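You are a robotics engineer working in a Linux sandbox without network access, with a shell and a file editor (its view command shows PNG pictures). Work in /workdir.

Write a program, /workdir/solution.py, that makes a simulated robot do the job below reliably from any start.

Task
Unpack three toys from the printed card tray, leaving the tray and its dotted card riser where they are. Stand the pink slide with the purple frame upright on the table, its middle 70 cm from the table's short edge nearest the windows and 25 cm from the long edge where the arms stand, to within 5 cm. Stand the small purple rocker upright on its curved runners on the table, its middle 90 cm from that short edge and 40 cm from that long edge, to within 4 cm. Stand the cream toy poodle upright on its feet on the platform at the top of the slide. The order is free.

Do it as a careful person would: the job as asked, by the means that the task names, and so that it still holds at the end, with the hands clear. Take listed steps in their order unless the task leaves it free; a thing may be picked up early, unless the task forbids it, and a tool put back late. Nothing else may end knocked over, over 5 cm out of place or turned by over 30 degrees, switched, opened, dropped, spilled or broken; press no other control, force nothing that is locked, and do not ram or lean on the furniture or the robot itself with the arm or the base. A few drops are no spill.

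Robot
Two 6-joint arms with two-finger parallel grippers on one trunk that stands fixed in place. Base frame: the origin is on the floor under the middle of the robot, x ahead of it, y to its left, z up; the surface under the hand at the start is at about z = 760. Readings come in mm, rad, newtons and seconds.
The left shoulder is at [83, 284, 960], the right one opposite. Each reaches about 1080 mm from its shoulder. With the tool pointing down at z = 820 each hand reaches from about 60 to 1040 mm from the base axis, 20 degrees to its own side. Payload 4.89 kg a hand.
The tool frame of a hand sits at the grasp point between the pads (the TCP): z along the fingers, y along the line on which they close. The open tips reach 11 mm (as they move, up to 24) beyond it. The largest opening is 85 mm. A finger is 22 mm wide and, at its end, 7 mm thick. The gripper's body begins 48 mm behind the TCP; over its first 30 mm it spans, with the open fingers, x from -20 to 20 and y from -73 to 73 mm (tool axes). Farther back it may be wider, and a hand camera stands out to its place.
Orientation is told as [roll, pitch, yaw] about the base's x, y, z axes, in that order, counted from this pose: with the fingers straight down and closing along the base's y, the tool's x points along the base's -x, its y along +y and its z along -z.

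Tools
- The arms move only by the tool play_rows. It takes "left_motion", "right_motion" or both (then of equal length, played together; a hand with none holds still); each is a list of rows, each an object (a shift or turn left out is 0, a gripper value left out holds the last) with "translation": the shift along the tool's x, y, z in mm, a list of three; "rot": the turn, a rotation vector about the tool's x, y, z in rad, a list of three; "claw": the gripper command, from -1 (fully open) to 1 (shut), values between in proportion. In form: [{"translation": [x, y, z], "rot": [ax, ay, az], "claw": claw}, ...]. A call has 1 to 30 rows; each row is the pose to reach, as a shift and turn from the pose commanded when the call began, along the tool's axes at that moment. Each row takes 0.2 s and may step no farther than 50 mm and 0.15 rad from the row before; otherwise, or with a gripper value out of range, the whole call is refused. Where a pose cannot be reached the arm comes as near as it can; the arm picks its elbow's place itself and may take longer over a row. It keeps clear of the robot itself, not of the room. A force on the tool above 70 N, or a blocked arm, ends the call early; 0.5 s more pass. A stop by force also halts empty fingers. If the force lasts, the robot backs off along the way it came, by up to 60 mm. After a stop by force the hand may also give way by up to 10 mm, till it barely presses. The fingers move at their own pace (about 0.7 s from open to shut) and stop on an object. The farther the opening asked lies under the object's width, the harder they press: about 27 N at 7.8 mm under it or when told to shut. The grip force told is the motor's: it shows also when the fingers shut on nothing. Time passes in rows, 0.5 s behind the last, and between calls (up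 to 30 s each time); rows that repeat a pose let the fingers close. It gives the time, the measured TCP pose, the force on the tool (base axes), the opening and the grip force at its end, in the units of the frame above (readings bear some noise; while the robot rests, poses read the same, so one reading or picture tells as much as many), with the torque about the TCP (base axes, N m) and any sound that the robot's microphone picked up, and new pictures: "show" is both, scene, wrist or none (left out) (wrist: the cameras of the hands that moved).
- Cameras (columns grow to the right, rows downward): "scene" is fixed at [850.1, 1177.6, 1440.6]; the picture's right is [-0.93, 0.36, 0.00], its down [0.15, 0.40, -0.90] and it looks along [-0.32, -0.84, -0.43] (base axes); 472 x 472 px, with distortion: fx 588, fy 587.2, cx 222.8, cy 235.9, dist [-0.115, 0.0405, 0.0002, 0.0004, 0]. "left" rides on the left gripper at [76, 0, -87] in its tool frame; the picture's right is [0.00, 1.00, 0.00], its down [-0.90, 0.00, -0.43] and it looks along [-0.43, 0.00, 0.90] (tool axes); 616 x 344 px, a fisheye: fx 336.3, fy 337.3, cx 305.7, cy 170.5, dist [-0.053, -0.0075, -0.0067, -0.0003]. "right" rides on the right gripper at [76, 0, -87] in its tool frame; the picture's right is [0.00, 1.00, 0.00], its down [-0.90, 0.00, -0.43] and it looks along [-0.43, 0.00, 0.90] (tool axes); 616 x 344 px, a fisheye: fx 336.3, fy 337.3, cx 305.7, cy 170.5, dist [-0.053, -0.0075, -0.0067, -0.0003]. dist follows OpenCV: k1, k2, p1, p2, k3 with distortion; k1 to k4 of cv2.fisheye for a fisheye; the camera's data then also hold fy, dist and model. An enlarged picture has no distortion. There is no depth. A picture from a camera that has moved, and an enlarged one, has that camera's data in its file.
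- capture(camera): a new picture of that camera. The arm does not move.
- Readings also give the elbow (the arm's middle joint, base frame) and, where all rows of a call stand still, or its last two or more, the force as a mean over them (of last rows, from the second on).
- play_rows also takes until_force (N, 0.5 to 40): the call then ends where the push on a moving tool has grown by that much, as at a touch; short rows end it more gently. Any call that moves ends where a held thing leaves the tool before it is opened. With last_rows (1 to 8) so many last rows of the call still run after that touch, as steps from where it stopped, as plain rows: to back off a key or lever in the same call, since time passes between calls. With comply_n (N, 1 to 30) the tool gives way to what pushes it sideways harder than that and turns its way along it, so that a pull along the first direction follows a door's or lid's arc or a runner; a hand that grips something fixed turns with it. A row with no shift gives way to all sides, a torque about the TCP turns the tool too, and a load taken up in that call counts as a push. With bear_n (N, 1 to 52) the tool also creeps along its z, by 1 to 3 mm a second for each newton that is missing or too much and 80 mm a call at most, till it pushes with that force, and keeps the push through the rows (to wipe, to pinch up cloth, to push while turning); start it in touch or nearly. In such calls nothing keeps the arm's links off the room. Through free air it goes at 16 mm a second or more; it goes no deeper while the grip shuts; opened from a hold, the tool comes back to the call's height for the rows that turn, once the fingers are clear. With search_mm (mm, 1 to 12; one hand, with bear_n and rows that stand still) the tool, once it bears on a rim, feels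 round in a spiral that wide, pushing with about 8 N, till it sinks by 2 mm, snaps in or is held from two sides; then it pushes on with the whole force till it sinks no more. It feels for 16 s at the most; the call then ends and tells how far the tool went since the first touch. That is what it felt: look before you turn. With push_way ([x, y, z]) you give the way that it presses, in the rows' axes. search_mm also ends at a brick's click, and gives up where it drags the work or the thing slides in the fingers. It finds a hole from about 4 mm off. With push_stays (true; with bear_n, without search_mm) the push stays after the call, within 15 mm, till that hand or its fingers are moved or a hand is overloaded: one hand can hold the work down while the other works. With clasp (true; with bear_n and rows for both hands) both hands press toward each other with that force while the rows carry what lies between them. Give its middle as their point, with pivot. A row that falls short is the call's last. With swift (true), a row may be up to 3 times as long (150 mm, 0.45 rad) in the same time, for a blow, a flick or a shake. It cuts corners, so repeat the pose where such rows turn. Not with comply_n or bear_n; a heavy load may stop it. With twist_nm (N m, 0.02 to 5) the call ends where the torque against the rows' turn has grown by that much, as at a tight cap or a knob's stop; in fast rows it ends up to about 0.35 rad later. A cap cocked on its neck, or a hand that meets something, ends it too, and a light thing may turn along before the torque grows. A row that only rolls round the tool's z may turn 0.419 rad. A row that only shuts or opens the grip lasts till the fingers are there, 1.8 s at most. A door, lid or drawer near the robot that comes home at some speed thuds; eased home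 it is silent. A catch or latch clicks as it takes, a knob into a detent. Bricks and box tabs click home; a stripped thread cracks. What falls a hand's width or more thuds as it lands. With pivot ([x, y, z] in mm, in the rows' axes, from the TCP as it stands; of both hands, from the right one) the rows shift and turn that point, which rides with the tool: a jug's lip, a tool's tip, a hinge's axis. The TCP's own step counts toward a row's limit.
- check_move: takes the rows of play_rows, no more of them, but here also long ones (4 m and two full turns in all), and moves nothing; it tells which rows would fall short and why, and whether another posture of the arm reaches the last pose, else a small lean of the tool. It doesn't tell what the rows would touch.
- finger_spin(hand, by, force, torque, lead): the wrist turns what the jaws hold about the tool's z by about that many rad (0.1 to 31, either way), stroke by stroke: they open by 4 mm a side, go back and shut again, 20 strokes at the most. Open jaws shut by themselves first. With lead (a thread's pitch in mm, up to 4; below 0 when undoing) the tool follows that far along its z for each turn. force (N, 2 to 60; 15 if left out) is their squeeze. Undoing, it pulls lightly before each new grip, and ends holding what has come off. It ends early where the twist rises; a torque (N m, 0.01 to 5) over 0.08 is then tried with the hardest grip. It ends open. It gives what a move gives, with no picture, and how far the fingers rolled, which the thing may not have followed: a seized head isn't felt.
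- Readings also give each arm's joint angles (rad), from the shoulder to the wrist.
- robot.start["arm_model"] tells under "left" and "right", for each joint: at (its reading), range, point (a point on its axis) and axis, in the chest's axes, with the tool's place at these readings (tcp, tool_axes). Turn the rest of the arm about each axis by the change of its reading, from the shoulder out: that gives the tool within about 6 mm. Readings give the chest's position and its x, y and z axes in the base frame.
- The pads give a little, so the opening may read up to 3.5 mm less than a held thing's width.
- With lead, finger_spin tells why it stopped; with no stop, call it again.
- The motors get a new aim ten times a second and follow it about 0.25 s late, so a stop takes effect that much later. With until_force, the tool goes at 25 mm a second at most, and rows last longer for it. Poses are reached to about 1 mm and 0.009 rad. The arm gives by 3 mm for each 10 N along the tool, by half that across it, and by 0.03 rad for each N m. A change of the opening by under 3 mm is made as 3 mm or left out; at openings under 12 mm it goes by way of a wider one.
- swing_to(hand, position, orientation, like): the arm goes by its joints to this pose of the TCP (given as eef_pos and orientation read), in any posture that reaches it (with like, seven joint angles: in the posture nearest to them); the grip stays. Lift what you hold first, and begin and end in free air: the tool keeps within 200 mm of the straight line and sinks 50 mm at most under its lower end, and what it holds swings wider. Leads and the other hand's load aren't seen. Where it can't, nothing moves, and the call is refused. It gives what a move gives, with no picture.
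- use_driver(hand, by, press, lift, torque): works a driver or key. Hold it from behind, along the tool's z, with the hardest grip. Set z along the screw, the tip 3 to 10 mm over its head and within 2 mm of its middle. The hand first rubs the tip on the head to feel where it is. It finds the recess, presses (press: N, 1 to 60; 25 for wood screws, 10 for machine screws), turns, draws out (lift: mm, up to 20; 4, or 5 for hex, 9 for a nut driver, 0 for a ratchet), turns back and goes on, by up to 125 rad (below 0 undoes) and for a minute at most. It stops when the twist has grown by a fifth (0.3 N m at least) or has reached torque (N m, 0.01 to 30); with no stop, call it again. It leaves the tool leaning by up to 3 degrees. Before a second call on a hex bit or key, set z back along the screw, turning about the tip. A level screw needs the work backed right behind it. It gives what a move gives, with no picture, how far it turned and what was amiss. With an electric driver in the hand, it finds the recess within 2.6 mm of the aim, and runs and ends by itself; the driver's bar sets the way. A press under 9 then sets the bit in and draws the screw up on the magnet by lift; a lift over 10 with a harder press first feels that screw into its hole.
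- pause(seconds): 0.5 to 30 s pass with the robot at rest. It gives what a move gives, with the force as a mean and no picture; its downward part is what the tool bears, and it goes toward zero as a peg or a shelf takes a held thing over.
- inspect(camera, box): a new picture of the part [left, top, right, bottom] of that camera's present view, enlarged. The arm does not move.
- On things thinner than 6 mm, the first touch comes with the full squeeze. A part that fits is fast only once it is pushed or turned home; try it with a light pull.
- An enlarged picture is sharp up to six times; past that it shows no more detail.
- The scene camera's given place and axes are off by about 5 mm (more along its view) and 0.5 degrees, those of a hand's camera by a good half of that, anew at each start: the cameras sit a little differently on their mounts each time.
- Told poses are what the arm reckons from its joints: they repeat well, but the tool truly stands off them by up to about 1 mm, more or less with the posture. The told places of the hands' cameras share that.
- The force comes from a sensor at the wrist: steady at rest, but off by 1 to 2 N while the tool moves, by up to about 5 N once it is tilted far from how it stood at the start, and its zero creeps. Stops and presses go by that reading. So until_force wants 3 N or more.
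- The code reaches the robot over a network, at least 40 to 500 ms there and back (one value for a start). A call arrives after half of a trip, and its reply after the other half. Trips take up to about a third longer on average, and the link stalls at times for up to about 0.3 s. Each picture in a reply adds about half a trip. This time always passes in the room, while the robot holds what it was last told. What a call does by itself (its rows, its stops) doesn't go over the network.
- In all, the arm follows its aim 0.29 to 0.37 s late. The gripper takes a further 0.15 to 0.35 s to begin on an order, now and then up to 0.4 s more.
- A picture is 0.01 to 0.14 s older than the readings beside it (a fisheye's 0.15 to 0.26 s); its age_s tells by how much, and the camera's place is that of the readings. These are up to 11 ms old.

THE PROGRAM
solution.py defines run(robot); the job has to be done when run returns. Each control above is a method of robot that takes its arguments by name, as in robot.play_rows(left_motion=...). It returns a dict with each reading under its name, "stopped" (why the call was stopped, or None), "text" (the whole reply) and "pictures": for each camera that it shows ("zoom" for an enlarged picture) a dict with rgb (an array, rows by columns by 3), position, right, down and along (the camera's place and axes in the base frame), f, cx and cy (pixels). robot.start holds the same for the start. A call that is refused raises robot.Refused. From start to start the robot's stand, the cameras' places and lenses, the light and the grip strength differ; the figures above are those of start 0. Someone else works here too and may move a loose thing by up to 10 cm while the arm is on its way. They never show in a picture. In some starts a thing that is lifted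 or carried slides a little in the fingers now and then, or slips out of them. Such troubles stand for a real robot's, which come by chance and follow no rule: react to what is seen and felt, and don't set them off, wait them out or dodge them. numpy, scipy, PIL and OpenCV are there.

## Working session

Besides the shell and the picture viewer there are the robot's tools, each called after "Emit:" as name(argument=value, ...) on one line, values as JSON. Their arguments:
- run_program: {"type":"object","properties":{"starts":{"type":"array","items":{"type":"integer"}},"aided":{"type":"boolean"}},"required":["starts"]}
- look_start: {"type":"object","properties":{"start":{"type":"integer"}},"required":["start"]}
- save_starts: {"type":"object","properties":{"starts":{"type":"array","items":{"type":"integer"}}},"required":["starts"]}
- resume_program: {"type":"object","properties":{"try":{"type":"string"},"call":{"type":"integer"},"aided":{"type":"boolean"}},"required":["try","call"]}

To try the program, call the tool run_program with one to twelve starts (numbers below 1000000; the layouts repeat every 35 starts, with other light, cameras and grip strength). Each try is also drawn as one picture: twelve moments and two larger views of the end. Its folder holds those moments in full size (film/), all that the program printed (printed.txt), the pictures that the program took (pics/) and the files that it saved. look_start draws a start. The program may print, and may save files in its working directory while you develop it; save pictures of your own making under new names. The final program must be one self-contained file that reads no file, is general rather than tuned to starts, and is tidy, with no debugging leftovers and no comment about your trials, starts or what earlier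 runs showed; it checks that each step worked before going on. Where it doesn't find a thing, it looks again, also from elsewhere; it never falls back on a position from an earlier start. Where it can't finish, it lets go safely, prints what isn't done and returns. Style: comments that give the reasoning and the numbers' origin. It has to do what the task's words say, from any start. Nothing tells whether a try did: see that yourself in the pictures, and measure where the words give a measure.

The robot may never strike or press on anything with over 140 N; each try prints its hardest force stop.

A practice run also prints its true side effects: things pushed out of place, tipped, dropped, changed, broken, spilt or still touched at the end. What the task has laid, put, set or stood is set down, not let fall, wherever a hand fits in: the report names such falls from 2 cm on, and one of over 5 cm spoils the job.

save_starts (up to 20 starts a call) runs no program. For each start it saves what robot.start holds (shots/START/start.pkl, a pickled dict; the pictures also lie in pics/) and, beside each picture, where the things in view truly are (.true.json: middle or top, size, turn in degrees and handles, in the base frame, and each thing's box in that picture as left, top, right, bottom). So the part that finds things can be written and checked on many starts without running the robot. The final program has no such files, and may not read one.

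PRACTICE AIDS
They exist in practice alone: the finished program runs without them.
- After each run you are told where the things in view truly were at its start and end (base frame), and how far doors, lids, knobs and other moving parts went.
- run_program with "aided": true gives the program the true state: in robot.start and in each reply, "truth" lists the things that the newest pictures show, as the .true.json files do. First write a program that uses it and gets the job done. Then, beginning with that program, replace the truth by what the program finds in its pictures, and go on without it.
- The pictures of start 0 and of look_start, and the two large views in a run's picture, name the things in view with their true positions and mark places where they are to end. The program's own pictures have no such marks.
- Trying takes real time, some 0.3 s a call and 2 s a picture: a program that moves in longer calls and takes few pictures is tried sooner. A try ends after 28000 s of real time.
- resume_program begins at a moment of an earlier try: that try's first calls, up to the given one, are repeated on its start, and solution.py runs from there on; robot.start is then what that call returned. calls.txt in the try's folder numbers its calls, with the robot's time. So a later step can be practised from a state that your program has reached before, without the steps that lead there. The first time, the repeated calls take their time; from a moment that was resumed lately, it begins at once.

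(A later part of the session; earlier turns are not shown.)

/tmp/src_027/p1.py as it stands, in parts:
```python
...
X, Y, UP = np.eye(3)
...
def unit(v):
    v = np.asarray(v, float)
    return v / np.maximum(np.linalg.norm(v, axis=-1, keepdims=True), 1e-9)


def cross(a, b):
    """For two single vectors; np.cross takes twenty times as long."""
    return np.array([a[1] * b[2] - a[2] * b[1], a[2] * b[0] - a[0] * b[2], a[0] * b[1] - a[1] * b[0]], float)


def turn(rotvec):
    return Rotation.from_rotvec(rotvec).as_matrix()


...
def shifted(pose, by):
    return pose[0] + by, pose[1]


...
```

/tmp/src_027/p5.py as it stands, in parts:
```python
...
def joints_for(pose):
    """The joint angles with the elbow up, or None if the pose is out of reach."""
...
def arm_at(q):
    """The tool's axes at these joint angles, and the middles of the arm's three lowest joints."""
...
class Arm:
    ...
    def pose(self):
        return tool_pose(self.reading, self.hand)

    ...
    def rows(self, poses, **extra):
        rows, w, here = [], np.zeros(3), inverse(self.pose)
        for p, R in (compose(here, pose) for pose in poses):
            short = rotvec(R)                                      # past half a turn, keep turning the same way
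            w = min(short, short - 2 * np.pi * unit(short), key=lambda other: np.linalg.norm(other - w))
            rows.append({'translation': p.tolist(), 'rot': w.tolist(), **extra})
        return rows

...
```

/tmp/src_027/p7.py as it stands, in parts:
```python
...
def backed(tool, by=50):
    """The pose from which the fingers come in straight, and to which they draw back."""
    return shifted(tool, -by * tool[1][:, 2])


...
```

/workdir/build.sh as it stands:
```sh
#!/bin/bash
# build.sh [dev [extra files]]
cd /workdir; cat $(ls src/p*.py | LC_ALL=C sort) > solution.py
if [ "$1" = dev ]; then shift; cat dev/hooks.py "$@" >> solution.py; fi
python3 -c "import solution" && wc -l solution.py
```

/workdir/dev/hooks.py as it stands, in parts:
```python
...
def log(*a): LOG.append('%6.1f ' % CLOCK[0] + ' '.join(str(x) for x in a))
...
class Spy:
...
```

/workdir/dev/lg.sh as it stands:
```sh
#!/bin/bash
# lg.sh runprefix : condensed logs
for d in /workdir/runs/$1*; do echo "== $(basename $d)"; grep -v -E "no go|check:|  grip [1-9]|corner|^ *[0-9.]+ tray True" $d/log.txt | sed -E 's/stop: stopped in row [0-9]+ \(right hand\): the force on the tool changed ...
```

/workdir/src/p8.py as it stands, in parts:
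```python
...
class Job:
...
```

```bash
cd /workdir; dev/lg.sh 035_start529 150 | head -120; echo; dev/lg.sh 035_start551 150 | head -80
```

```text
== 035_start529
 51.9 identify @0 slide 4 c0.15 [439 147 794] y73 t89
 51.9 identify @1 rocker 4 c0.15 [310 119 810] y72 t90
 51.9 identify @2 poodle 4 c0.10 [328 186 811] y100 t0
 90.3 identify @3 slide 3 c0.17 [438 148 794] y72 t89
 99.2 confirm @4 slide c0.17 [440 148 794] y74 t89
 105.0 grip 0 -> 65.1 43.3 z 819.5
 105.0 PICK slide site 0 w65.0 y [10. 0. 0.] z [ 0. 9. -5.] x [-0. 5. 9.] c0.0 True
 107.5 in_hand @5 CHANGED w 65.5 [455 143 836] y72 t120
 107.5 replan [ 498 -231 792] y60 t89
 111.2 in_hand @6 same w 65.5 [567 106 865] y72 t120
 114.7 in_hand @7 same w 65.5 [649 40 844] y71 t117
 118.6 in_hand @8 same w 65.5 [ 541 -151 847] y63 t97
 121.3 in_hand @9 same w 65.5 [ 498 -231 846] y60 t89
 131.2 #71 touch F [-0.2, -0.4, 1.0] at [542.2, -181.8, 828.5]
 131.2 SET slide True [ 499 -231 794] y60 t89
 155.6 identify @10 slide 3 c0.17 [ 496 -228 792] y59 t89
 163.8 confirm @11 slide c0.11 [ 498 -230 792] y61 t89
 169.7 grip 0 -> 64.9 44.2 z 817.3
 169.7 PICK slide site 0 w65.0 y [10. 0. 0.] z [ 0. 9. -5.] x [-0. 5. 9.] c0.0 True
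 172.1 in_hand @12 CHANGED w 65.1 [ 506 -234 836] y59 t112
 172.1 replan [ 498 -231 792] y60 t89
 175.1 in_hand @13 same w 65.1 [ 499 -232 845] y60 t93
 176.9 in_hand @14 same w 65.1 [ 498 -232 846] y60 t90
 186.9 #101 touch F [0.7, -0.3, 1.2] at [540.9, -182.3, 824.8]
 186.9 SET slide True [ 498 -232 793] y60 t90
 210.8 identify @15 slide 3 c0.17 [ 498 -232 792] y60 t89
 219.3 confirm @16 slide c0.14 [ 499 -232 792] y61 t89
 225.0 grip 0 -> 64.9 43.5 z 816.7
 225.0 PICK slide site 0 w65.0 y [10. 0. 0.] z [ 0. 9. -5.] x [-0. 5. 9.] c0.0 True
 226.7 in_hand @17 same w 64.9 [ 498 -231 846] y60 t89
 229.4 in_hand @18 same w 64.9 [ 494 -217 862] y35 t74
 232.2 in_hand @19 same w 64.9 [ 504 -198 876] y3 t53
 234.9 in_hand @20 same w 64.9 [ 523 -190 885] y-26 t29
 237.3 #131 stop: stopped in row 7 (right hand): the held thing left the tool; F [-1.7, 0.4, -2.6] at [573.3, -262.1, 867.9]
 238.4 grip 0 -> 0.0 32.3 z 867.9
 262.4 identify @21 slide 3 c0.26 [ 552 -180 792] y-44 t89
 268.3 confirm @22 slide c0.29 [ 552 -179 792] y-44 t89
 274.1 grip 0 -> 65.1 43.4 z 817.8
 274.1 PICK slide site 0 w65.0 y [10. 0. 0.] z [ 0. 9. -5.] x [ 0. -5. -9.] c0.0 True
 275.7 in_hand @23 same w 65.1 [ 553 -180 845] y-44 t89
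 279.1 in_hand @24 CHANGED w 65.1 [ 532 -199 853] y-56 t124
 279.1 replan [ 498 -231 792] y-40 t89
 282.1 in_hand @25 same w 65.1 [ 519 -205 845] y-54 t116
 284.9 in_hand @26 same w 65.1 [ 505 -221 845] y-46 t99
 287.1 in_hand @27 same w 65.1 [ 498 -232 845] y-40 t90
 296.5 #165 touch F [0.4, 0.2, -1.4] at [539.4, -281.4, 831.6]
 296.5 SET slide True [ 498 -232 797] y-40 t90
 321.8 identify @28 slide 3 c0.25 [ 501 -228 792] y-40 t90
 327.7 confirm @29 slide c0.35 [ 500 -227 792] y-39 t90
 333.4 grip 0 -> 64.9 43.2 z 817.6
 333.4 PICK slide site 0 w65.0 y [10. 0. 0.] z [ 0. 9. -5.] x [ 0. -5. -9.] c0.0 True
 335.1 in_hand @30 same w 64.9 [ 501 -228 846] y-40 t89
 337.8 in_hand @31 same w 64.9 [ 511 -218 861] y-52 t83
 340.6 in_hand @32 same w 64.9 [ 526 -212 879] y-71 t70
 343.3 in_hand @33 same w 64.9 [ 543 -207 888] y-98 t51
 346.0 in_hand @34 same w 64.9 [ 552 -202 893] y-121 t28
 348.8 in_hand @35 same w 64.9 [ 549 -202 878] y-134 t4
 350.5 in_hand @36 same w 64.9 [ 549 -202 873] y-135 t0
 359.4 #202 touch F [-0.4, 0.7, -3.9] at [485.0, -228.4, 817.8]
 359.4 SET slide True [ 549 -201 830] y-135 t0
 362.1 #204 right hand out of reach, approached as far as the arm can: row 2 (row 2: the arm would meet the robot's body; short by 6.0 mm and 
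 363.1 #205 right hand out of reach, approached as far as the arm can: row 1 (row 1: the arm would meet the robot's body; short by 29.0 mm and
 363.1 identify @37 slide 0 c0.15 NONE at [ 548.7 -201.3 829.7]
 363.1 identify @38 rocker 0 c0.15 NONE at [310.3 119.1 809.8]
 363.1 identify @39 poodle 0 c0.15 NONE at [328.1 186.1 811.3]
 363.1 identify @40 slide 0 c0.15 NONE at [ 548.7 -201.3 829.7]
 363.1 identify @41 rocker 0 c0.15 NONE at [310.3 119.1 809.8]
 363.1 identify @42 poodle 0 c0.15 NONE at [328.1 186.1 811.3]
 363.1 identify @43 slide 0 c0.15 NONE at [ 548.7 -201.3 829.7]
 363.1 identify @44 rocker 0 c0.15 NONE at [310.3 119.1 809.8]
 363.1 identify @45 poodle 0 c0.15 NONE at [328.1 186.1 811.3]
 363.1 identify @46 slide 0 c0.15 NONE at [ 548.7 -201.3 829.7]
 363.1 identify @47 rocker 0 c0.15 NONE at [310.3 119.1 809.8]
 363.1 identify @48 poodle 0 c0.15 NONE at [328.1 186.1 811.3]
 439.0 #462 right hand out of reach, approached as far as the arm can: row 1 (row 1: the arm would meet the robot's body; short by 30.0 mm and
 439.0 end cpu 53

== 035_start551
 53.2 identify @0 slide 4 c0.14 [488 148 794] y73 t89
 53.2 identify @1 rocker 4 c0.13 [360 119 810] y71 t89
 53.2 identify @2 poodle 4 c0.08 [378 186 811] y101 t0
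 91.7 identify @3 slide 3 c0.15 [488 148 794] y73 t90
 101.8 confirm @4 slide c0.18 [491 148 794] y74 t90
 107.7 grip 0 -> 64.8 35.2 z 819.3
 107.7 PICK slide site 0 w65.0 y [10. 0. 0.] z [ 0. 9. -5.] x [-0. 5. 9.] c0.0 True
 109.3 in_hand @5 same w 64.8 [488 148 847] y72 t90
 113.1 in_hand @6 same w 64.8 [630 100 862] y73 t90
 116.4 in_hand @7 same w 64.8 [699 52 841] y64 t85
 119.1 in_hand @8 same w 63.1 [655 1 861] y35 t67
 121.8 in_hand @9 same w 63.1 [627 -48 871] y4 t47
 124.5 in_hand @10 same w 63.1 [ 611 -107 877] y-23 t26
 127.2 #72 stop: stopped in row 8 (right hand): the held thing left the tool; F [5.4, 2.3, 1.2] at [628.9, -250.5, 858.3]
 128.2 grip 0 -> 0.0 26.6 z 858.5
 152.3 identify @11 slide 3 c0.29 [ 619 -158 792] y-46 t90
 158.6 confirm @12 slide c1.11 NONE
 158.6 PICK slide site 0 w65.0 y [10. 0. 0.] z [ 0. 9. -5.] x [ 0. -5. -9.] c0.0 False
 188.5 identify @13 slide 3 c1.03 [ 576 -206 792] y-46 t90
 195.6 confirm @14 slide c0.18 [ 575 -207 792] y-46 t90
 201.3 grip 0 -> 64.8 35.4 z 817.6
 201.3 PICK slide site 0 w65.0 y [10. 0. 0.] z [ 0. 9. -5.] x [ 0. -5. -9.] c0.0 True
 203.5 in_hand @15 CHANGED w 65.3 [ 562 -217 835] y-46 t114
 203.5 replan [ 587 -231 792] y-60 t89
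 206.6 in_hand @16 same w 65.3 [ 588 -232 846] y-60 t89
 216.7 #119 touch F [-0.6, -0.3, -0.2] at [611.0, -292.0, 828.2]
 216.7 SET slide True [ 588 -232 793] y-60 t90
 244.6 identify @17 slide 3 c0.30 [ 591 -231 792] y-61 t90
 252.4 confirm @18 slide c0.20 [ 591 -231 792] y-61 t90
 257.9 grip 0 -> 64.8 35.8 z 817.9
 257.9 PICK slide site 0 w65.0 y [10. 0. 0.] z [ 0. 9. -5.] x [ 0. -5. -9.] c0.0 True
 259.7 in_hand @19 same w 64.8 [ 590 -231 845] y-60 t90
 262.4 in_hand @20 same w 64.8 [ 592 -224 863] y-70 t79
 265.2 in_hand @21 same w 64.8 [ 600 -218 877] y-87 t63
 268.1 #148 stop: stopped in row 7 (right hand): the held thing left the tool; F [1.2, 1.1, -2.1] at [561.3, -250.8, 921.8]
 269.1 grip 0 -> 0.0 26.0 z 921.9
 293.5 identify @22 slide 3 c0.29 [ 746 -323 803] y-127 t83
 299.3 confirm @23 slide c0.18 [ 748 -326 803] y-125 t83
 304.9 grip 0 -> 66.5 36.1 z 832.8
 304.9 PICK slide site 0 w65.0 y [10. 0. 0.] z [ 0. 9. -5.] x [-0. 5. 9.] c0.0 True
 306.8 in_hand @24 same w 66.5 [ 746 -323 881] y-127 t84
 309.5 in_hand @25 same w 66.5 [ 699 -293 866] y-132 t64
 312.3 in_hand @26 same w 66.5 [ 658 -262 881] y-144 t39
 315.1 in_hand @27 same w 66.5 [ 615 -218 879] y-151 t10
 317.0 in_hand @28 same w 66.5 [ 597 -201 872] y-150 t0
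 325.7 #181 touch F [2.8, 1.3, -1.8] at [528.4, -210.0, 816.4]
 325.7 SET slide True [ 597 -200 828] y-150 t0
 362.5 identify @29 slide 3 c0.13 [ 601 -202 829] y-148 t0
 390.1 identify @30 rocker 3 c0.13 [360 120 810] y72 t89
 396.9 confirm @31 rocker c0.11 [359 120 810] y72 t89
 402.0 grip 0 -> 25.7 35.7 z 821.7
 402.0 PICK rocker site 0 w25.3 y [ 0. 0. 10.] z [ 0. 10. 0.] x [-10. 0. 0.] c0.0 True
 403.4 in_hand @32 same w 25.7 [359 120 834] y72 t90
 407.1 in_hand @33 same w 25.7 [503 139 811] y73 t90
 410.7 in_hand @34 same w 25.7 [646 81 807] y73 t90
 413.2 in_hand @35 same w 25.7 [707 9 797] y80 t89
 417.7 #228 touch F [-0.2, 0.1, 0.4] at [716.0, 7.7, 789.9]
 417.7 SET rocker True [707 9 778] y80 t89
 454.0 identify @36 rocker 3 c0.13 [707 8 778] y80 t89
 465.5 confirm @37 rocker c0.06 [704 9 778] y82 t89
 471.0 grip 0 -> 42.5 35.4 z 792.3
 471.0 PICK rocker site 1 w42.4 y [10. 0. 0.] z [ 0. 8. -6.] x [-0. 6. 8.] c0.7 True
 472.2 in_hand @38 same w 42.5 [707 8 797] y80 t89
 474.9 in_hand @39 same w 42.5 [718 3 803] y69 t68
 477.7 in_hand @40 same w 42.5 [729 -1 804] y51 t44
 480.4 in_hand @41 same w 42.5 [739 -1 803] y28 t18
 482.8 in_hand @42 same w 42.5 [747 -1 799] y15 t0
 486.9 #264 touch F [2.9, -0.9, 2.2] at [750.5, -15.1, 806.9]
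 486.9 SET rocker True [747 -1 783] y15 t0
 517.4 identify @43 rocker 3 c0.09 [747 -1 782] y16 t0
 544.5 identify @44 poodle 3 c0.07 [378 186 811] y99 t0
 554.9 confirm @45 poodle c0.07 [378 187 811] y99 t0
 560.5 grip 0 -> 46.1 36.1 z 825.4
 560.5 PICK poodle site 0 w46.0 y [10. 0. 0.] z [ 0. -0. -10.] x [ 0. 10. -0.] c0.4 True
 574.6 confirm @46 slide c0.09 [ 601 -202 829] y-148 t0
 584.8 #310 touch F [0.0, 0.6, 0.1] at [549.7, -235.3, 880.1]
 584.8 SET poodle True [ 550 -235 866] y32 t0
 606.2 identify @47 poodle 3 c0.20 [ 551 -235 866] y34 t0
 633.1 identify @48 slide 3 c0.15 [ 602 -202 829] y-148 t0
```

View /workdir/runs/035_start529/film.png

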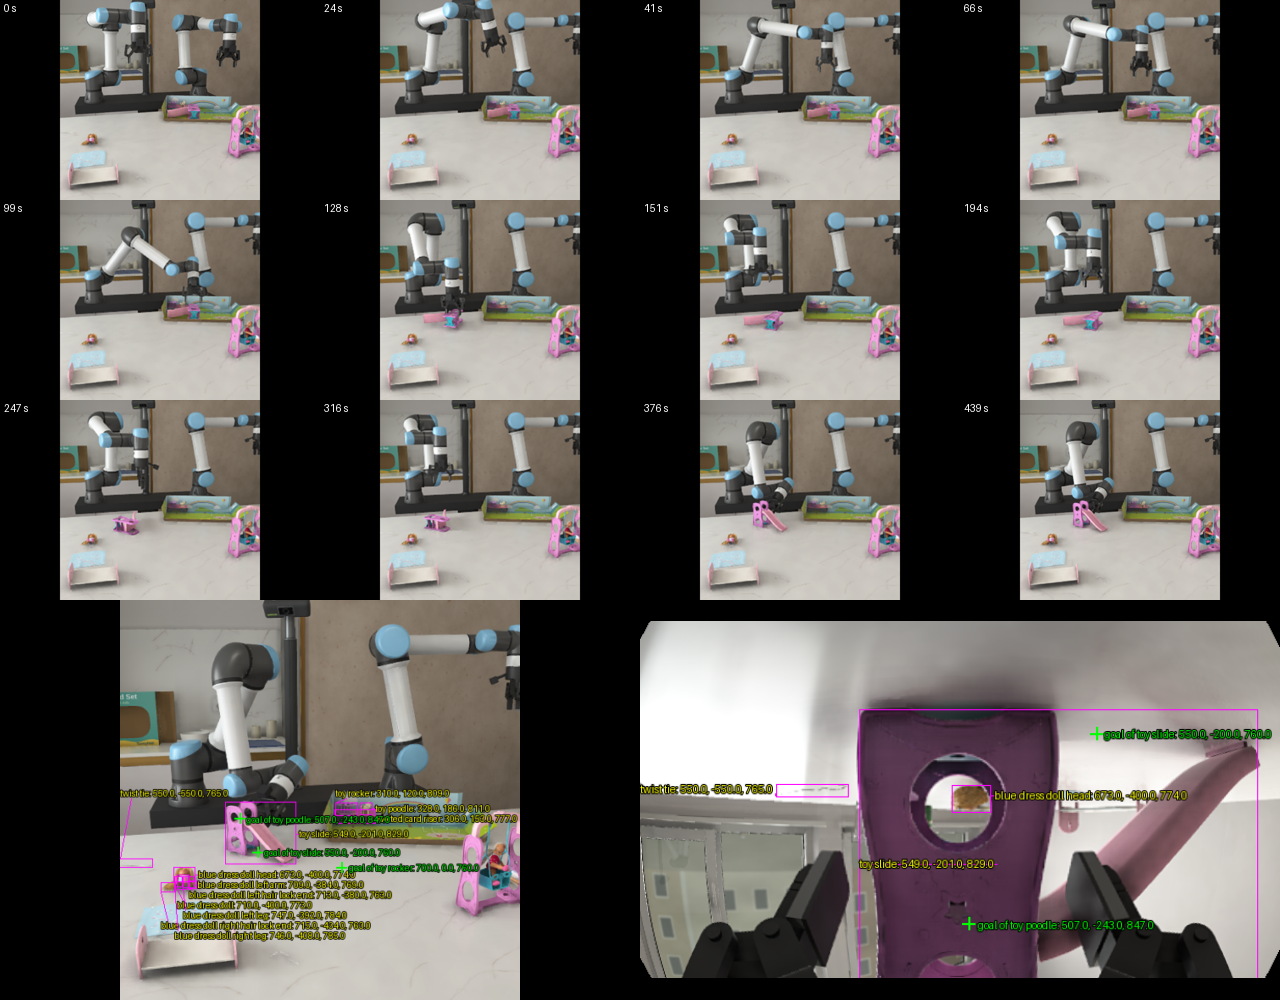

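```bash
cd /workdir && cat src/p5*.py
```

```text
# ---------------------------------------------------------------- the arm

class Stuck(Exception):
    """The job cannot go on."""


# The right arm as read off robot.start["arm_model"]: its foot, upper arm, forearm, the sideways
# offset of the wrist, the link between the wrist's joints, and from the wrist to the TCP.
FOOT, UPPER, FORE, OFFSET, LINK, HAND = np.array([60., -420, 960]), 425, 392.2, 134, 100, 242
LOW = np.array([-2.96, -1.65, 0.25, -1.15, 0.35, -3.05]) + 0.06     # joint ranges, less the stretched
HIGH = np.array([2.96, 1.95, 2.86, 4.76, 2.79, 3.05]) - 0.06        # elbow and the folded wrist


def joints_for(pose):
    """The joint angles with the elbow up, or None if the pose is out of reach."""
    p, R = pose
    z = R[:, 2]
    wrist = p - HAND * z - FOOT
    if np.hypot(*wrist[:2]) < OFFSET + 100:
        return None
    q0 = np.arctan2(wrist[1], wrist[0]) - np.arcsin(OFFSET / np.hypot(*wrist[:2]))
    out, side = np.array([np.cos(q0), np.sin(q0), 0]), np.array([-np.sin(q0), np.cos(q0), 0])
    link = unit(cross(z, side))
    a, b = (wrist - LINK * link) @ out, wrist[2] - LINK * link[2]
    bend = (a * a + b * b - UPPER ** 2 - FORE ** 2) / (2 * UPPER * FORE)
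    if abs(bend) > 1:
        return None
    q2 = np.arccos(bend)
    q1 = np.arctan2(a, b) - np.arctan2(FORE * np.sin(q2), UPPER + FORE * bend)
    q3 = q1 + q2 + np.pi - (np.arctan2(link @ out, link[2]) + np.pi / 2) % (2 * np.pi)
    n = cross(side, link)
    q = np.array([q0, q1, q2, q3, np.pi / 2 - np.arctan2(cross(n, z) @ link, n @ z),
                  np.arctan2(cross(R[:, 0], link) @ z, -link @ R[:, 0])])
    return q if np.all((LOW < q) & (q < HIGH)) else None


def arm_at(q):
    """The tool's axes at these joint angles, and the middles of the arm's three lowest joints."""
    out, side = np.array([np.cos(q[0]), np.sin(q[0]), 0]), np.array([-np.sin(q[0]), np.cos(q[0]), 0])
    upper, fore, link = (np.sin(a) * out + np.cos(a) * UP for a in (q[1], q[1] + q[2], q[1] + q[2] - q[3] + np.pi / 2))
    z = turn(link * (np.pi / 2 - q[4])) @ cross(side, link)
    x = turn(z * q[5]) @ -link
    forearm_end = FOOT + UPPER * upper + FORE * fore
    return np.stack([x, cross(z, x), z], axis=1), forearm_end + np.array(
        [0 * side, OFFSET * side, OFFSET * side + LINK * link])


def steps(poses, stride):
    """Rows from the first pose through the others, none longer than stride or 0.11 rad."""
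    rows = []
    for (pa, Ra), (pb, Rb) in zip(poses, poses[1:]):
        w = rotvec(Ra.T @ Rb)
        n = int(max(np.linalg.norm(pb - pa) / stride, np.linalg.norm(w) / 0.11)) + 1
        rows += [(pa + (pb - pa) * k / n, Ra @ turn(w * k / n)) for k in range(1, n + 1)]
    return rows


def upright_tool(position, yaw):
    """Fingers down; with yaw 0 the camera is on the robot's side of the hand."""
    return np.array(position, float), yawed(yaw) @ np.diag([-1., 1, -1])


class Arm:
    def __init__(self, robot, hand):
        self.robot, self.hand, self.reading = robot, hand, robot.start
        picture = robot.start['pictures'][hand]
        self.lens = {key: value for key, value in picture.items() if key != 'rgb'}
        self.mount = compose(inverse(self.pose), (
            np.array(picture['position']), np.stack([picture[k] for k in ('right', 'down', 'along')], axis=1)))

    @property
    def pose(self):
        return tool_pose(self.reading, self.hand)

    @property
    def width(self):
        return self.reading[self.hand + '_width']

    def rows(self, poses, **extra):
        rows, w, here = [], np.zeros(3), inverse(self.pose)
        for p, R in (compose(here, pose) for pose in poses):
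            short = rotvec(R)                                      # past half a turn, keep turning the same way
            w = min(short, short - 2 * np.pi * unit(short), key=lambda other: np.linalg.norm(other - w))
            rows.append({'translation': p.tolist(), 'rot': w.tolist(), **extra})
        return rows

    def follow(self, poses, stride=42, opening=None, **guard):
        """Go through the poses; False if the arm was stopped or fell short."""
        path = steps([self.pose, *poses], stride)
        claw = {} if opening is None else {'claw': 1 - 2 * opening / 85}
        for k in range(0, len(path), 25):                          # 25 rows turn by less than half a turn
            part = path[k:k + 25]
            # The repeated last row lets the arm settle, so that reading and picture agree.
            self.reading = self.robot.play_rows(**{self.hand + '_motion': self.rows(part + part[-1:], **claw)}, **guard)
            if self.reading['stopped'] or np.linalg.norm(self.pose[0] - part[-1][0]) > 5:
                return False
        return True

    def rise(self):
        """Straight up till the hand is well over the tallest toy.  A stretched arm swings up about its
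        shoulder instead, which out there is nearly the same, and then draws in to bend its elbow."""
        poses = [self.pose]
        while poses[-1][0][2] < TABLE_Z + 220:
            p, R = poses[-1]
            straight, swing = (p + 30 * UP, R), turn(unit(cross(p - FOOT, UP)) * 0.035)
            poses.append((FOOT + swing @ (p - FOOT), swing @ R) if joints_for(straight) is None else straight)
        q = joints_for(poses[-1])
        if q is None or q[2] < 0.8:
            poses.append(shifted(poses[-1], 80 * unit((FOOT - poses[-1][0]) * [1, 1, 0])))
        self.follow(poses[1:])

    def grip(self, opening):
        self.reading = self.robot.play_rows(**{self.hand + '_motion': [{'claw': 1 - 2 * opening / 85}]})

    def may_go(self, poses):
        """Ask the robot, which also knows its own body and the other arm."""
        rows = self.rows(poses[::len(poses) // 25 + 1] + poses[-1:])
        try:
            return 'fall short' not in self.robot.check_move(**{self.hand + '_motion': rows})['text']
        except self.robot.Refused:
            return False

    def view(self, target=None, radius=None):
        """The whole fisheye picture, or an enlarged one of a ball round target."""
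        if target is None:
            picture = self.robot.capture(camera=self.hand)['pictures'][self.hand]
        else:
            whole = View(self.lens, self.pose, self.width, self.mount)
            half = np.clip(radius / np.linalg.norm(target - whole.eye) * self.lens['f'], 30, 170)
            middle = np.clip(whole.project(target[None])[0], half, np.array([615, 343]) - half)
            box = [int(c) for c in (*(middle - half), *(middle + half))]
            picture = self.robot.inspect(camera=self.hand, box=box)['pictures']['zoom']
        return View(picture, self.pose, self.width, self.mount)


# ---------------------------------------------------------------- keeping clear

class Relief:
    """The height of what stands on the table, in 2 mm cells, as it is and widened by margins."""
    CORNER, CELLS = np.array([0, -1250]), (650, 1050)

    def __init__(self, balls):
        height = np.full(self.CELLS, TABLE_Z, np.float32)
        for x, y, z, r in balls[np.argsort(balls[:, 2] + balls[:, 3])]:
            row, column = (np.array([x, y]) - self.CORNER) * 2                 # in quarter cells
            cv2.circle(height, (int(column), int(row)), int(2 * r), float(z + r), -1, shift=2)
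        self.maps = {0: height}

    def height(self, points, margin=0):
        if margin not in self.maps:
            self.maps[margin] = cv2.dilate(self.maps[0], disc(margin / 2))
        row, column = np.clip((points[:, :2] - self.CORNER) / 2 + 0.5, 0, np.array(self.CELLS) - 1).astype(int).T
        return self.maps[margin][row, column]

    def room(self, points, margin=0):
        """How far the points could all sink before one of them touches."""
        return (points[:, 2] - self.height(points, margin)).min()

    def room_for_balls(self, balls, margin=0):
        return self.room(balls[:, :3] - balls[:, 3:] * UP, margin)

    def room_for_wrist(self, pose):
        """The same for the arm's three lowest joints; -inf if the pose is out of reach."""
        q = joints_for(pose)
        return -np.inf if q is None else self.room((arm_at(q)[1][:, None] + CORNERS * [45, 45, 70]).reshape(-1, 3), 14)


def route(relief, start, goal, width, headroom, load=None, via=()):
    """Poses from start to goal that follow the relief with some headroom, straight up at the start
    and straight down at the end; none if there is no way.  load: balls in the tool's frame.
    The hand turns as it would on a straight way of the joints, which none of them overruns."""
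    qa, qb = joints_for(start), joints_for(goal)
    if qb is None:
        return []
    corners = np.array([start[0], *via, goal[0]])
    way = np.r_[0, np.cumsum(np.linalg.norm(np.diff(corners[:, :2], axis=0), axis=1) + 1e-6)]
    swing = 3 if qa is None else np.abs(qb - qa).max()
    shares = np.linspace(0, 1, int(max(way[-1] / 12, swing / 0.06)) + 2)
    # With a way round, the hand turns only on the last leg, out in the open.
    late = way[-2] / way[-1] if len(via) else 0
    if late:
        shares = np.r_[np.linspace(0, late, int(way[-2] / 12) + 2)[:-1], late + (1 - late) * shares]
    poses, least = [], []
    for share in shares:
        t = max(share - late, 0) / (1 - late)
        R = start[1] @ turn(rotvec(start[1].T @ goal[1]) * t) if qa is None else arm_at(qa + (qb - qa) * t)[0]
        p = np.array([np.interp(share * way[-1], way, c) for c in corners.T])
        # Things stand close together where a way begins and ends, so the margin grows from there.
        ends = min(np.linalg.norm(p - q[:3]) + 100 * np.linalg.norm(rotvec(R.T @ S)) for q, S in (start, goal))
        margin = 2 if ends < 15 else 6 if ends < 35 else 14
        room = relief.room(placed((p, R), gripper_points(round(width))), margin) - 10
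        if load is not None:
            room = min(room, relief.room_for_balls(moved((p, R), load), margin + 2))
        poses.append((p, R))
        least.append(p[2] + max(headroom - room, 0))
    # Each sample also lifts its neighbours, so that the corners that the arm cuts stay clear.
    k = np.arange(len(poses))
    heights = (np.array(least) - 10 * np.maximum(np.abs(k[:, None] - k) - 1, 0)).max(axis=1)
    poses = [(np.r_[p[:2], z], R) for (p, R), z in zip(poses, heights)]
    if any(relief.room_for_wrist(pose) < 0 for pose in poses[len(poses) // 2 * (qa is None):]):
        return []
    return thinned(poses) + [goal]


def thinned(poses):
    """Every pose would make a row of its own; drop those that lie on the way between their neighbours."""
    kept = [poses[0]]
    for pose, following in zip(poses[1:], poses[2:]):
        a, b = pose[0] - kept[-1][0], following[0] - kept[-1][0]
        if (np.linalg.norm(b) > 40 or np.linalg.norm(cross(a, unit(b))) > 2
                or np.linalg.norm(rotvec(kept[-1][1].T @ following[1])) > 0.11):
            kept.append(pose)
    return kept + [poses[-1]]
```

```bash
cd /workdir && cat src/p7*.py; cat dev/hooks.py; grep -n "#20[2-9]\|#21[0-2]" runs/035_start529/log.txt | cut -c1-600; sed -n 198,215p runs/035_start529/calls.txt | cut -c1-400
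```

```text
# ---------------------------------------------------------------- planning a move

HEADROOM = 15                      # under a carried toy: room for it to slide by a third of a pad's length


def backed(tool, by=50):
    """The pose from which the fingers come in straight, and to which they draw back."""
    return shifted(tool, -by * tool[1][:, 2])


class Planner:
    """How to take one toy and where to set it down, in the scene as it stands.  Costs are on the
    scale of the grasps': 1 is as bad as the fingers pointing 40 degrees off their best way."""

    def __init__(self, scene, toy, goals):
        self.scene, self.toy, self.goals, self.relief = scene, toy, goals, scene.relief(without=toy)

    def tightness(self, pose, grasp):
        """The cost of how little room the hand has round the toy in this pose; inf for none."""
        tool, site = compose(pose, grasp.tool), grasp.site
        if min(self.relief.room_for_wrist(backed(tool, by)) for by in (0, 50)) < 1:
            return np.inf
        way_out = (0, site.width), (0, site.opening), (25, site.opening), (50, site.opening)
        points = np.vstack([placed(backed(tool, by), gripper_points(round(width))) for by, width in way_out])
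        cost = np.inf
        for margin, price in ((2, 1), (4, 0.5), (8, 0)):
            room = self.relief.room(points, margin)
            if room < 1:
                break
            cost = min(cost, price + max(1 - room / 8, 0))
        return cost

    def suits(self, grasp, pose):
        """A quick test: whether the hand's body and the fingertips stay above what the toy lies on."""
        up, balls, width = pose[1][2], self.toy.balls, grasp.site.width
        tips = placed(grasp.tool, CORNERS[1::2] * [11, width / 2 + 7, fingertip(width)])
        return grasp.tool[1][:, 2] @ up < -0.4 and (tips @ up).min() > (balls[:, :3] @ up - balls[:, 3]).min() + 1

    def in_sight(self, pose, grasp, mount):
        """Whether the camera can see the toy before the fingers come in."""
        eye = compose(backed(compose(pose, grasp.tool)), mount)[0]
        return self.relief.room(np.linspace(eye, placed(pose, self.toy.middle), 80)[:-6]) > 0

    def crowding(self, place):
        """The cost of how near other things stand to the toy in this place."""
        rooms = [self.relief.room_for_balls(self.toy.at(place), margin) for margin in (8, 30, 60)]
        return np.inf if rooms[0] < -3 else 0.3 * sum(room < -3 for room in rooms)

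    def free_spots(self):
        """The three nearest spots of bare table that are well inside it, in easy reach of the arm,
        and on no goal that is still to be filled."""
        scene, here, reach = self.scene, self.scene.middle(self.toy), self.toy.radius + 60
        around = np.array([yawed(a) @ X * r for a in range(0, 360, 8) for r in np.linspace(0, reach, 10)])
        kept_free = [other for other in GOALS if other is not self.toy and not
                     (other in scene.poses and np.linalg.norm((scene.middle(other) - scene.goal(other))[:2]) < 50)]
        spots = [scene.on_table(a, b) for a in range(350, 1300, 40) for b in range(160, 481, 40)]
        spots = [spot for spot in spots if np.linalg.norm((spot - FOOT)[:2]) < 780
                 and self.relief.height(spot + around, 14).max() == TABLE_Z
                 and all(np.linalg.norm(spot - scene.goal(other)) > other.radius + reach for other in kept_free)]
        goal, found = scene.goal(self.toy if self.toy in GOALS else SLIDE), []
        for spot in sorted(spots, key=lambda spot: 1.5 * np.linalg.norm(spot - here) + np.linalg.norm(spot - goal)):
            if all(np.linalg.norm(spot - other) > 70 for other in found):
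                found.append(spot)
        return found[:3]

    def stages(self, pose):
        """First the goal, then rests on the open table from which a new grip leads on, and last what
        only helps: a lean, or the open table for a toy that is hemmed in.  Each stage has a list of
        places for each of its ways to lie."""
        toy, spots = self.toy, self.free_spots()
        as_it_lies = [-pose[1][2]] if self.crowding(pose) > 0 else []
        stages = [[self.goals]] + [[[toy.resting(down, yaw, spot) for spot in spots for yaw in range(0, 360, 20)]
                                    for down in downs] for downs in (*toy.stages, toy.leans + as_it_lies)]
        return [list(filter(None, stage)) for stage in stages]

    def placings(self, tool, grasp, stage):
        """(cost, place) for the places in which a toy so held can be set down, best first."""
        found, q = [], joints_for(tool)
        for place in itertools.chain(*(places for places in stage if self.suits(grasp, places[0]))):
            cost = self.tightness(place, grasp)
            if cost < np.inf:
                travel = 0 if q is None else np.abs(joints_for(compose(place, grasp.tool)) - q).max()
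                found.append((cost + self.crowding(place) + 0.4 * travel, place))
        return sorted((f for f in found if f[0] < np.inf), key=lambda f: f[0])

    def options(self, pose, stage, price, mount, enough=6):
        """(cost, grasp, place) for the ways from a pose to a stage with the better grasps, best first."""
        found, least, grasps = [], np.inf, 0
        for grasp in sorted(self.toy.grasps(pose), key=price):
            if grasps == enough or price(grasp) >= least:
                break
            if not (any(self.suits(grasp, places[0]) for places in stage) and self.suits(grasp, pose)):
                continue
            cost = price(grasp) + self.tightness(pose, grasp)
            if cost < np.inf and self.in_sight(pose, grasp, mount):
                placings = self.placings(compose(pose, grasp.tool), grasp, stage)
                found += [(cost + more, grasp, place) for more, place in placings]
                if placings:
                    least, grasps = min(least, cost + placings[0][0]), grasps + 1
        return sorted(found, key=lambda f: f[0])

    def moves(self, mount, misses):
        """(grasp, place) in the order in which they are to be tried.  A stage short of the goal
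        also costs what the move on from it will.  misses: how often each kind of hold has failed; one
        that has failed four times is given up, lest the tries push things out of place."""
        pose = self.scene.poses[self.toy]
        stages, waiting = self.stages(pose), []

        def price(grasp):
            failures = misses[self.toy, kind(grasp.site)]
            return grasp.cost + 0.7 * failures if failures < 4 else np.inf

        for k, stage in enumerate(stages):
            onward, found = {}, []
            for cost, grasp, place in self.options(pose, stage, price, mount):
                if 0 < k < len(stages) - 1 and stages[k - 1]:
                    if id(place) not in onward:
                        nearer = [places[::2] for places in stages[k - 1]]
                        onward[id(place)] = self.options(place, nearer, price, mount, 2)
                    if not onward[id(place)]:
                        continue
                    cost += onward[id(place)][0][0]
                found.append((cost + k ** 2, grasp, place))
                if len(found) == 12:
                    break
            waiting = sorted(waiting + found, key=lambda f: f[0])
            while waiting and (waiting[0][0] < 2.5 * (k + 1) or k == len(stages) - 1):
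                yield waiting.pop(0)[1:]

    def way(self, tool, grasp, place):
        """The way with the toy in hand, to hover over the place.  It stays low, and it leaves the
        tray over the low front flap, so that a toy that slips falls little and stays on the table."""
        toy, scene, held, via = self.toy, self.scene, inverse(grasp.tool), []
        middle = placed(compose(tool, held), toy.middle)
        if scene.in_tray(middle, toy.radius):
            a, b, _ = placed(inverse(scene.poses[TRAY]), middle)
            if b > -145 - toy.radius and abs(a) < 215:
                via = [tool[0] + scene.poses[TRAY][1] @ [np.clip(a, -100, 100) - a, out - b, 0]
                       for out in (0, -160 - toy.radius) if out < b - 30]
        hover = shifted(compose(place, grasp.tool), HEADROOM * UP)
        return route(self.relief, tool, hover, grasp.site.width, HEADROOM, toy.swept(grasp), via)[:-1]


# ======================= DEV ONLY =======================
import pickle, time, traceback
LOG, VIEWS, TRUTH, CLOCK = [], [], {}, [0]
HT = {'slide': 138, 'rocker': 45, 'poodle': 38}
np.set_printoptions(precision=1, suppress=True, linewidth=200)
def log(*a): LOG.append('%6.1f ' % CLOCK[0] + ' '.join(str(x) for x in a))
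def yaw_of(R): return round(np.degrees(np.arctan2(R[1, 0], R[0, 0])))
def versus(toy, pose):
    if pose is None: return 'NONE'
    c = placed(pose, UP * HT[toy.name] / 2); o = '%s y%d t%d' % (c.round().astype(int), yaw_of(pose[1]), angle(pose[1][:, 2], UP))
    t = TRUTH.get('toy ' + toy.name)
    if t: o += ' | err %s y%+d t%d/%d' % ((c - t['centre']).round().astype(int), (yaw_of(pose[1]) - t['yaw'] + 90) % 180 - 90, angle(pose[1][:, 2], UP), t['tilt'])
    return o
class Spy:
    def __init__(s, robot): s.r, s.start, s.Refused, s.n = robot, robot.start, robot.Refused, 0
    def __getattr__(s, name):
        def call(**k):
            r = getattr(s.r, name)(**k); s.n += 1
            CLOCK[0] = r.get('clock', CLOCK[0])
            for t in r.get('truth') or []: TRUTH[t['name']] = t
            if r.get('stopped'): log('   #%d stop:' % s.n, r['stopped'][:60], 'F', r.get('right_wrist_force'), 'at', r.get('right_eef_pos'))
            if name == 'check_move' and 'fall short' in r['text']: log('   check:', r['text'][r['text'].find('fall short'):][:110].replace('\n', ' '))
            if name == 'play_rows':
                for l in r['text'].split('\n'):
                    if 'reach' in l or 'sound' in l.lower() or 'heard' in l: log('   #%d' % s.n, l[:130])
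            return r
        return call
COST = [0]
def wrap(cls, name, after):
    f = getattr(cls, name)
    def g(self, *a, **k):
        t0 = time.process_time(); r = f(self, *a, **k); after(self, r, time.process_time() - t0, *a); return r
    setattr(cls, name, g)
def keep(arm, v, dt, *a):
    v.no = len(VIEWS); p = dict(v.picture); p['rgb'] = cv2.imencode('.png', p['rgb'])[1]
    VIEWS.append(dict(picture=p, tool=v.tool, width=v.width, mount=arm.mount, clock=CLOCK[0],
                      truth={n: t for n, t in TRUTH.items() if n.startswith(('toy', 'dotted', 'printed'))}))
CALLS = []
def note(kind, sc, toy, views, *extra):
    CALLS.append(dict(kind=kind, toy=toy.name, views=[getattr(v, 'no', None) for v in views], poses={t.name: p for t, p in sc.poses.items()}, white=sc.white, extra=extra))
    return '@%d' % (len(CALLS) - 1)
_refine = refine
def refine(*a, **k):
    r = _refine(*a, **k); COST[0] = r[1]; return r
def site_no(toy, site): return ([id(s) for s in toy.sites] + [id(site)]).index(id(site))
wrap(Arm, 'view', keep)
wrap(Arm, 'grip', lambda s, r, dt, w: log('  grip', w, '->', s.width, s.reading['right_grip_force'], 'z', s.pose[0][2]))
wrap(Scene, 'identify', lambda s, r, dt, toy, views, place: log(' identify', note('identify', s, toy, views, place), toy.name, len(views), 'c%.2f' % COST[0], versus(toy, r) if r is not None else 'NONE at %s' % place))
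wrap(Scene, 'confirm', lambda s, r, dt, toy, view: log(' confirm', note('confirm', s, toy, [view]), toy.name, 'c%.2f' % COST[0], versus(toy, r)))
wrap(Scene, 'in_hand', lambda s, r, dt, toy, view, held, site: log('  in_hand', note('in_hand', s, toy, [view], held, tuple(site)), 'same' if r is held else 'CHANGED', 'w', view.width, versus(toy, compose(view.tool, r))))
wrap(Scene, 'find_corner', lambda s, r, dt, *a: log('corner', r and (s.corner[0], round(np.degrees(np.arctan2(s.corner[1][1, 0], s.corner[1][0, 0])), 1))))
wrap(Scene, 'find_tray', lambda s, r, dt, *a: log('tray', r, [(s.poses[t][0][:2], yaw_of(s.poses[t][1]), TRUTH.get(n, {}).get('centre')) for t, n in ((TRAY, 'printed card tray'), (RISER, 'dotted card riser')) if t in s.poses]))
wrap(Job, 'pick', lambda s, r, dt, toy, g: log('PICK', toy.name, 'site', site_no(toy, g.site), 'w%.1f' % g.site.width, 'y', (g.site.closing * 10).round(), 'z', (g.tool[1][:, 2] * 10).round(), 'x', (g.tool[1][:, 0] * 10).round(), 'c%.1f' % g.cost, r))
wrap(Job, 'move', lambda s, r, dt, toy: r or log('NO MOVE', toy.name))
wrap(Job, 'replan', lambda s, r, dt, pl, g: log('  replan', versus(pl.toy, r[0]).split('|')[0]))
wrap(Job, 'lower', lambda s, r, dt, toy, g, b: log('SET', toy.name, r, versus(toy, compose(s.arm.pose, inverse(g.tool))).split('|')[0]))
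wrap(Job, 'go', lambda s, r, dt, goal, *a: r or log('   no go', goal[0], yaw_of(-goal[1])))
_run, _init, JOB = run, Job.__init__, []
def init(s, robot): _init(s, robot); JOB.append(s)
Job.__init__ = init
def run(robot):
    try: _run(Spy(robot))
    except Exception: log(traceback.format_exc()); print(traceback.format_exc()[-700:])
    log('end cpu %.0f' % time.process_time())
    open('log.txt', 'w').write('\n'.join(LOG) + '\n')
    pickle.dump(dict(views=VIEWS, calls=CALLS, clutter=JOB[0].scene.clutter), open('rec.pkl', 'wb'))
66: 359.4    #202 stop: stopped in row 8 (right hand): the force on the tool changed F [-0.4, 0.7, -3.9] at [485.0, -228.4, 817.8]
69: 362.1    #204 right hand out of reach, approached as far as the arm can: row 2 (row 2: the arm would meet the robot's body; short by 6.0 mm and 
70: 363.1    #205 right hand out of reach, approached as far as the arm can: row 1 (row 1: the arm would meet the robot's body; short by 29.0 mm and
198 348.9 s capture
199 350.5 s play_rows
200 350.7 s capture
201 357.2 s play_rows
202 359.4 s play_rows
203 360.8 s play_rows
204 362.1 s play_rows
205 363.1 s play_rows
206 363.4 s check_move
207 363.7 s check_move
208 364.0 s check_move
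209 364.2 s check_move
210 364.6 s check_move
211 364.9 s check_move
212 365.1 s check_move
213 365.4 s check_move
214 365.7 s check_move
215 366.0 s check_move
```

```bash
cd /workdir && cat dev/resume.py; cat dev/ex7.py | head -40; ls runs/035_start529; cp -r src /tmp/src_035
```

```text
_spy = Spy.__init__
def spy(s, robot):
    _spy(s, robot); s.start = dict(robot.start); s.start['pictures'] = robot.capture(camera='right')['pictures']
Spy.__init__ = spy
def lying_grasp(pose, tilt, h, off, phi, flip=False):
    c = pose[1] @ turn(Y * np.radians(-phi)) @ X; c = unit(c * [1, 1, 0]); b = np.cross(UP, c)
    if b @ pose[1][:, 2] < 0: b = -b
    t = np.radians(tilt); z = -UP * np.cos(t) - b * np.sin(t); a = b * np.cos(t) - UP * np.sin(t)
    tail = placed(pose, np.array([-19.3, 0, 27.3])); mid = placed(pose, np.array([0, 0, 27.]))
    corner = tail + c * ((mid - tail) @ c) + b * off; corner[2] = TABLE_Z + h
    p = corner - 11 * a - z * fingertip(45)
    out = []
    for x in (-a, a): out.append((p, np.stack([x, np.cross(z, x), z], axis=1)))
    return out
def work(job):
    sc, arm = job.scene, job.arm
    arm.mount, sc.white, sc.poses = MOUNT, WHITE, dict(POSES); sc.corner = (np.array([250, -950, 760.]), np.eye(3))
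    job.last_seen = {t: sc.middle(t) for t in TOYS}
    for k, tr in enumerate(TRIALS):
        if not job.examine(POODLE, job.last_seen[POODLE], ROUNDS[0] + ROUNDS[2]): log('lost'); continue
        pose = sc.poses[POODLE]
        if np.linalg.norm(sc.middle(POODLE)[:2] - [600, 60]) > 30 or k == 0:   # relay in the middle, back toward the robot's right
            pl = Planner(sc, POODLE, [])
            down = max(POODLE.rests, key=lambda d: -pose[1][2] @ d)
            places = [p for p in (POODLE.resting(down, y, np.array([600, 60, 760.])) for y in range(0, 360, 20)) if p[1][0, 2] < -0.9]
            for c, g, place in pl.options(pose, places, lambda g: g.cost if g.site is POODLE.sites[2] else 99, arm.mount):
                tool = compose(pose, g.tool); wi, wo = route(sc.relief(), arm.pose, backed(tool), 50, 40), pl.way(tool, g, place)
                if wi and wo:
                    arm.follow(wi, 30, 50)
                    if job.pick(POODLE, g): job.carry(pl, g, place, wo)
                    break
            if not job.examine(POODLE, job.last_seen[POODLE], ROUNDS[0] + ROUNDS[2]): log('lost'); continue
            pose = sc.poses[POODLE]
        for tool in lying_grasp(pose, *tr):
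            wi = route(sc.relief(), arm.pose, backed(tool), 58, 40)
            if wi and arm.may_go([*wi, tool]): break
        else: log('no way', tr); continue
        arm.follow(wi, 30, 58); ok = arm.follow([tool], 5, until_force=6); arm.grip(0); f = arm.reading['right_wrist_force']; w = arm.width
        arm.view(sc.middle(POODLE), 45)
        arm.follow([shifted(tool, 15 * UP)], 10); arm.view(sc.middle(POODLE) + 15 * UP, 45); log('TRIAL', tr, ok, 'w', w, arm.width, 'F', f, 'z err', arm.pose[0][2] - 15 - tool[0][2], TRUTH['toy poodle']['centre'], TRUTH['toy poodle']['tilt'])
        arm.follow([shifted(tool, 1.5 * UP)], 5, until_force=6); arm.grip(60); arm.follow([backed(arm.pose)], 12)
Job.work = work
TRIALS = [(25, .5, 1.5, 0), (25, 2, 1.5, 0), (25, .5, 4.5, 0), (25, .5, -1.5, 0), (45, .5, 0, 0), (25, .5, 1.5, 8), (25, 0.5, -5, 11), (10, 1, 5, 0)]
calls.txt
film
film.png
log.txt
pics
printed.txt
rec.pkl
solution.py
```

```bash
cd /workdir && cat > dev/ex8.py <<'EOF'

_spy = Spy.__init__
def spy(s, robot):
    _spy(s, robot); s.start = dict(robot.start); s.start['pictures'] = robot.capture(camera='right')['pictures']
Spy.__init__ = spy
def work(job):
    arm, robot = job.arm, job.robot
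    log(arm.pose[0], arm.pose[1], arm.reading['right_joint angles'], arm.reading['right_elbow'], arm_at(joints_for(arm.pose))[1])
    def ask(name, poses):
        t = robot.check_move(right_motion=arm.rows(poses))['text']
        log(name, t[:700].replace('\n', ' '))
    P = arm.pose
    ask('back', [backed(P, b) for b in range(5, 60, 5)])
    ask('up', [shifted(P, UP * b) for b in range(10, 250, 10)])
    ask('fwd', [backed(P, -b) for b in range(5, 60, 5)])
    ax = unit(cross(P[1][:, 2], -UP))
    ask('tilt', [(P[0], turn(ax * a) @ P[1]) for a in np.arange(0.05, 1, 0.05)])
    ask('tiltup', [(P[0] + UP * a * 160, turn(ax * a) @ P[1]) for a in np.arange(0.05, 1, 0.05)])
    for d in (X, -X, Y, -Y):
        ask('side %s' % d, [shifted(P, (d + UP) * b) for b in range(10, 150, 10)])
Job.work = work
Job.leave = lambda j: None
EOF
./build.sh dev dev/ex8.py
```

```text
1718 solution.py
```

Emit:
resume_program(try="035_start529", call=203)

```text
start 529: the program ran to its end; ended at 363 s after 10 calls; force stops 0; side effects: none; picture: runs/036_start529/film.png
truly, at the start (base frame, mm): toy rocker middle [310.0, 120.0, 809.0], turned 72.0 degrees; marble table centre top [730.0, 110.0, 760.0], turned 90.0 degrees; toy slide middle [438.0, 148.0, 794.0], turned 72.0 degrees; marble table window end top [650.0, -430.0, 760.0], turned 90.0 degrees; toy poodle middle [328.0, 186.0, 811.0], turned -80.0 degrees; slide platform top [440.0, 211.0, 794.0], turned 72.0 degrees; tray side flap middle [500.0, 500.0, 792.0], turned to 41.0 degrees (shut 0.0, open 85.0); cut plastic tie middle [473.0, 409.0, 765.0], turned 90.0 degrees; cut plastic tie middle [479.0, 374.0, 765.0], turned 90.0 degrees; cut plastic tie middle [493.0, 440.0, 765.0],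 turned 90.0 degrees; cut plastic tie middle [468.0, 347.0, 765.0], turned 90.0 degrees; tray corner tab middle [364.0, 524.0, 817.0], turned to 30.0 degrees (shut 0.0, open 85.0); tray front tab middle [623.0, 452.0, 774.0], turned to 38.0 degrees (shut 0.0, open 85.0); cut plastic tie middle [399.0, 420.0, 765.0], turned 90.0 degrees; printed card tray middle [427.0, 253.0, 808.0], turned 72.0 degrees; tray front flap middle [563.0, 219.0, 771.0], turned to 14.0 degrees (shut 0.0, open 85.0)
truly, at the end (base frame, mm): toy rocker middle [310.0, 120.0, 809.0], turned 72.0 degrees; marble table centre top [730.0, 110.0, 760.0], turned 90.0 degrees; toy slide middle [549.0, -201.0, 829.0], turned -135.0 degrees; marble table window end top [650.0, -430.0, 760.0], turned 90.0 degrees; toy poodle middle [328.0, 186.0, 811.0], turned -80.0 degrees; slide platform top [507.0, -243.0, 847.0], turned -135.0 degrees; blue dress doll head middle [673.0, -400.0, 774.0], turned to 0.9 degrees (shut 0.0, open 50.0); blue dress doll left hair lock middle [693.0, -386.0, 762.0], turned to 0.0 degrees (shut 0.0, open 80.0); blue dress doll left arm middle [709.0, -384.0, 769.0], turned to -18.9 degrees (shut 0.0, open 170.0); blue dress doll left hair lock end middle [713.0, -380.0, 763.0], turned to -0.0 degrees (shut 0.0, open 130.0); blue dress doll middle [710.0, -400.0, 773.0], turned 90.0 degrees; blue dress doll left leg middle [747.0, -392.0, 784.0], turned to 37.0 degrees (shut 0.0, open 90.0); blue dress doll right hair lock end middle [715.0, -434.0, 763.0], turned to 0.0 degrees (shut 0.0, open 130.0); blue dress doll right leg middle [746.0, -408.0, 785.0], turned to 39.0 degrees (shut 0.0, open 90.0); twist tie middle [550.0, -550.0, 765.0], turned 90.0 degrees; doll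 blanket middle [861.0, -407.0, 761.0], its own corners [[925.0, -477.0, 761.0], [919.0, -339.0, 761.0], [801.0, -339.0, 761.0], [807.0, -477.0, 762.0]], 100% lying open
truly, parts that move: tray side flap turns from 0 (shut) to 85 (open) degrees: 41 at the start, 41 to 41 on the way, 41 at the end; tray corner tab turns from 0 (shut) to 85 (open) degrees: 30 at the start, 30 to 30 on the way, 30 at the end; tray front tab turns from 0 (shut) to 85 (open) degrees: 38 at the start, 38 to 38 on the way, 38 at the end; tray front flap turns from 0 (shut) to 85 (open) degrees: 14 at the start, 14 to 14 on the way, 14 at the end; blue dress doll head turns from 0 (shut) to 50 (open) degrees: 0.9 at the start, 0.9 to 0.9 on the way, 0.9 at the end; blue dress doll right hair lock end turns from 0 (shut) to 130 (open) degrees: 0 at the start, 0 to 0 on the way, 0 at the end; blue dress doll right leg turns from 0 (shut) to 90 (open) degrees: 39 at the start, 39 to 39 on the way, 39 at the end; blue dress doll left leg turns from 0 (shut) to 90 (open) degrees: 37 at the start, 37 to 37 on the way, 37 at the end
Not in place: slide, rocker, poodle
```

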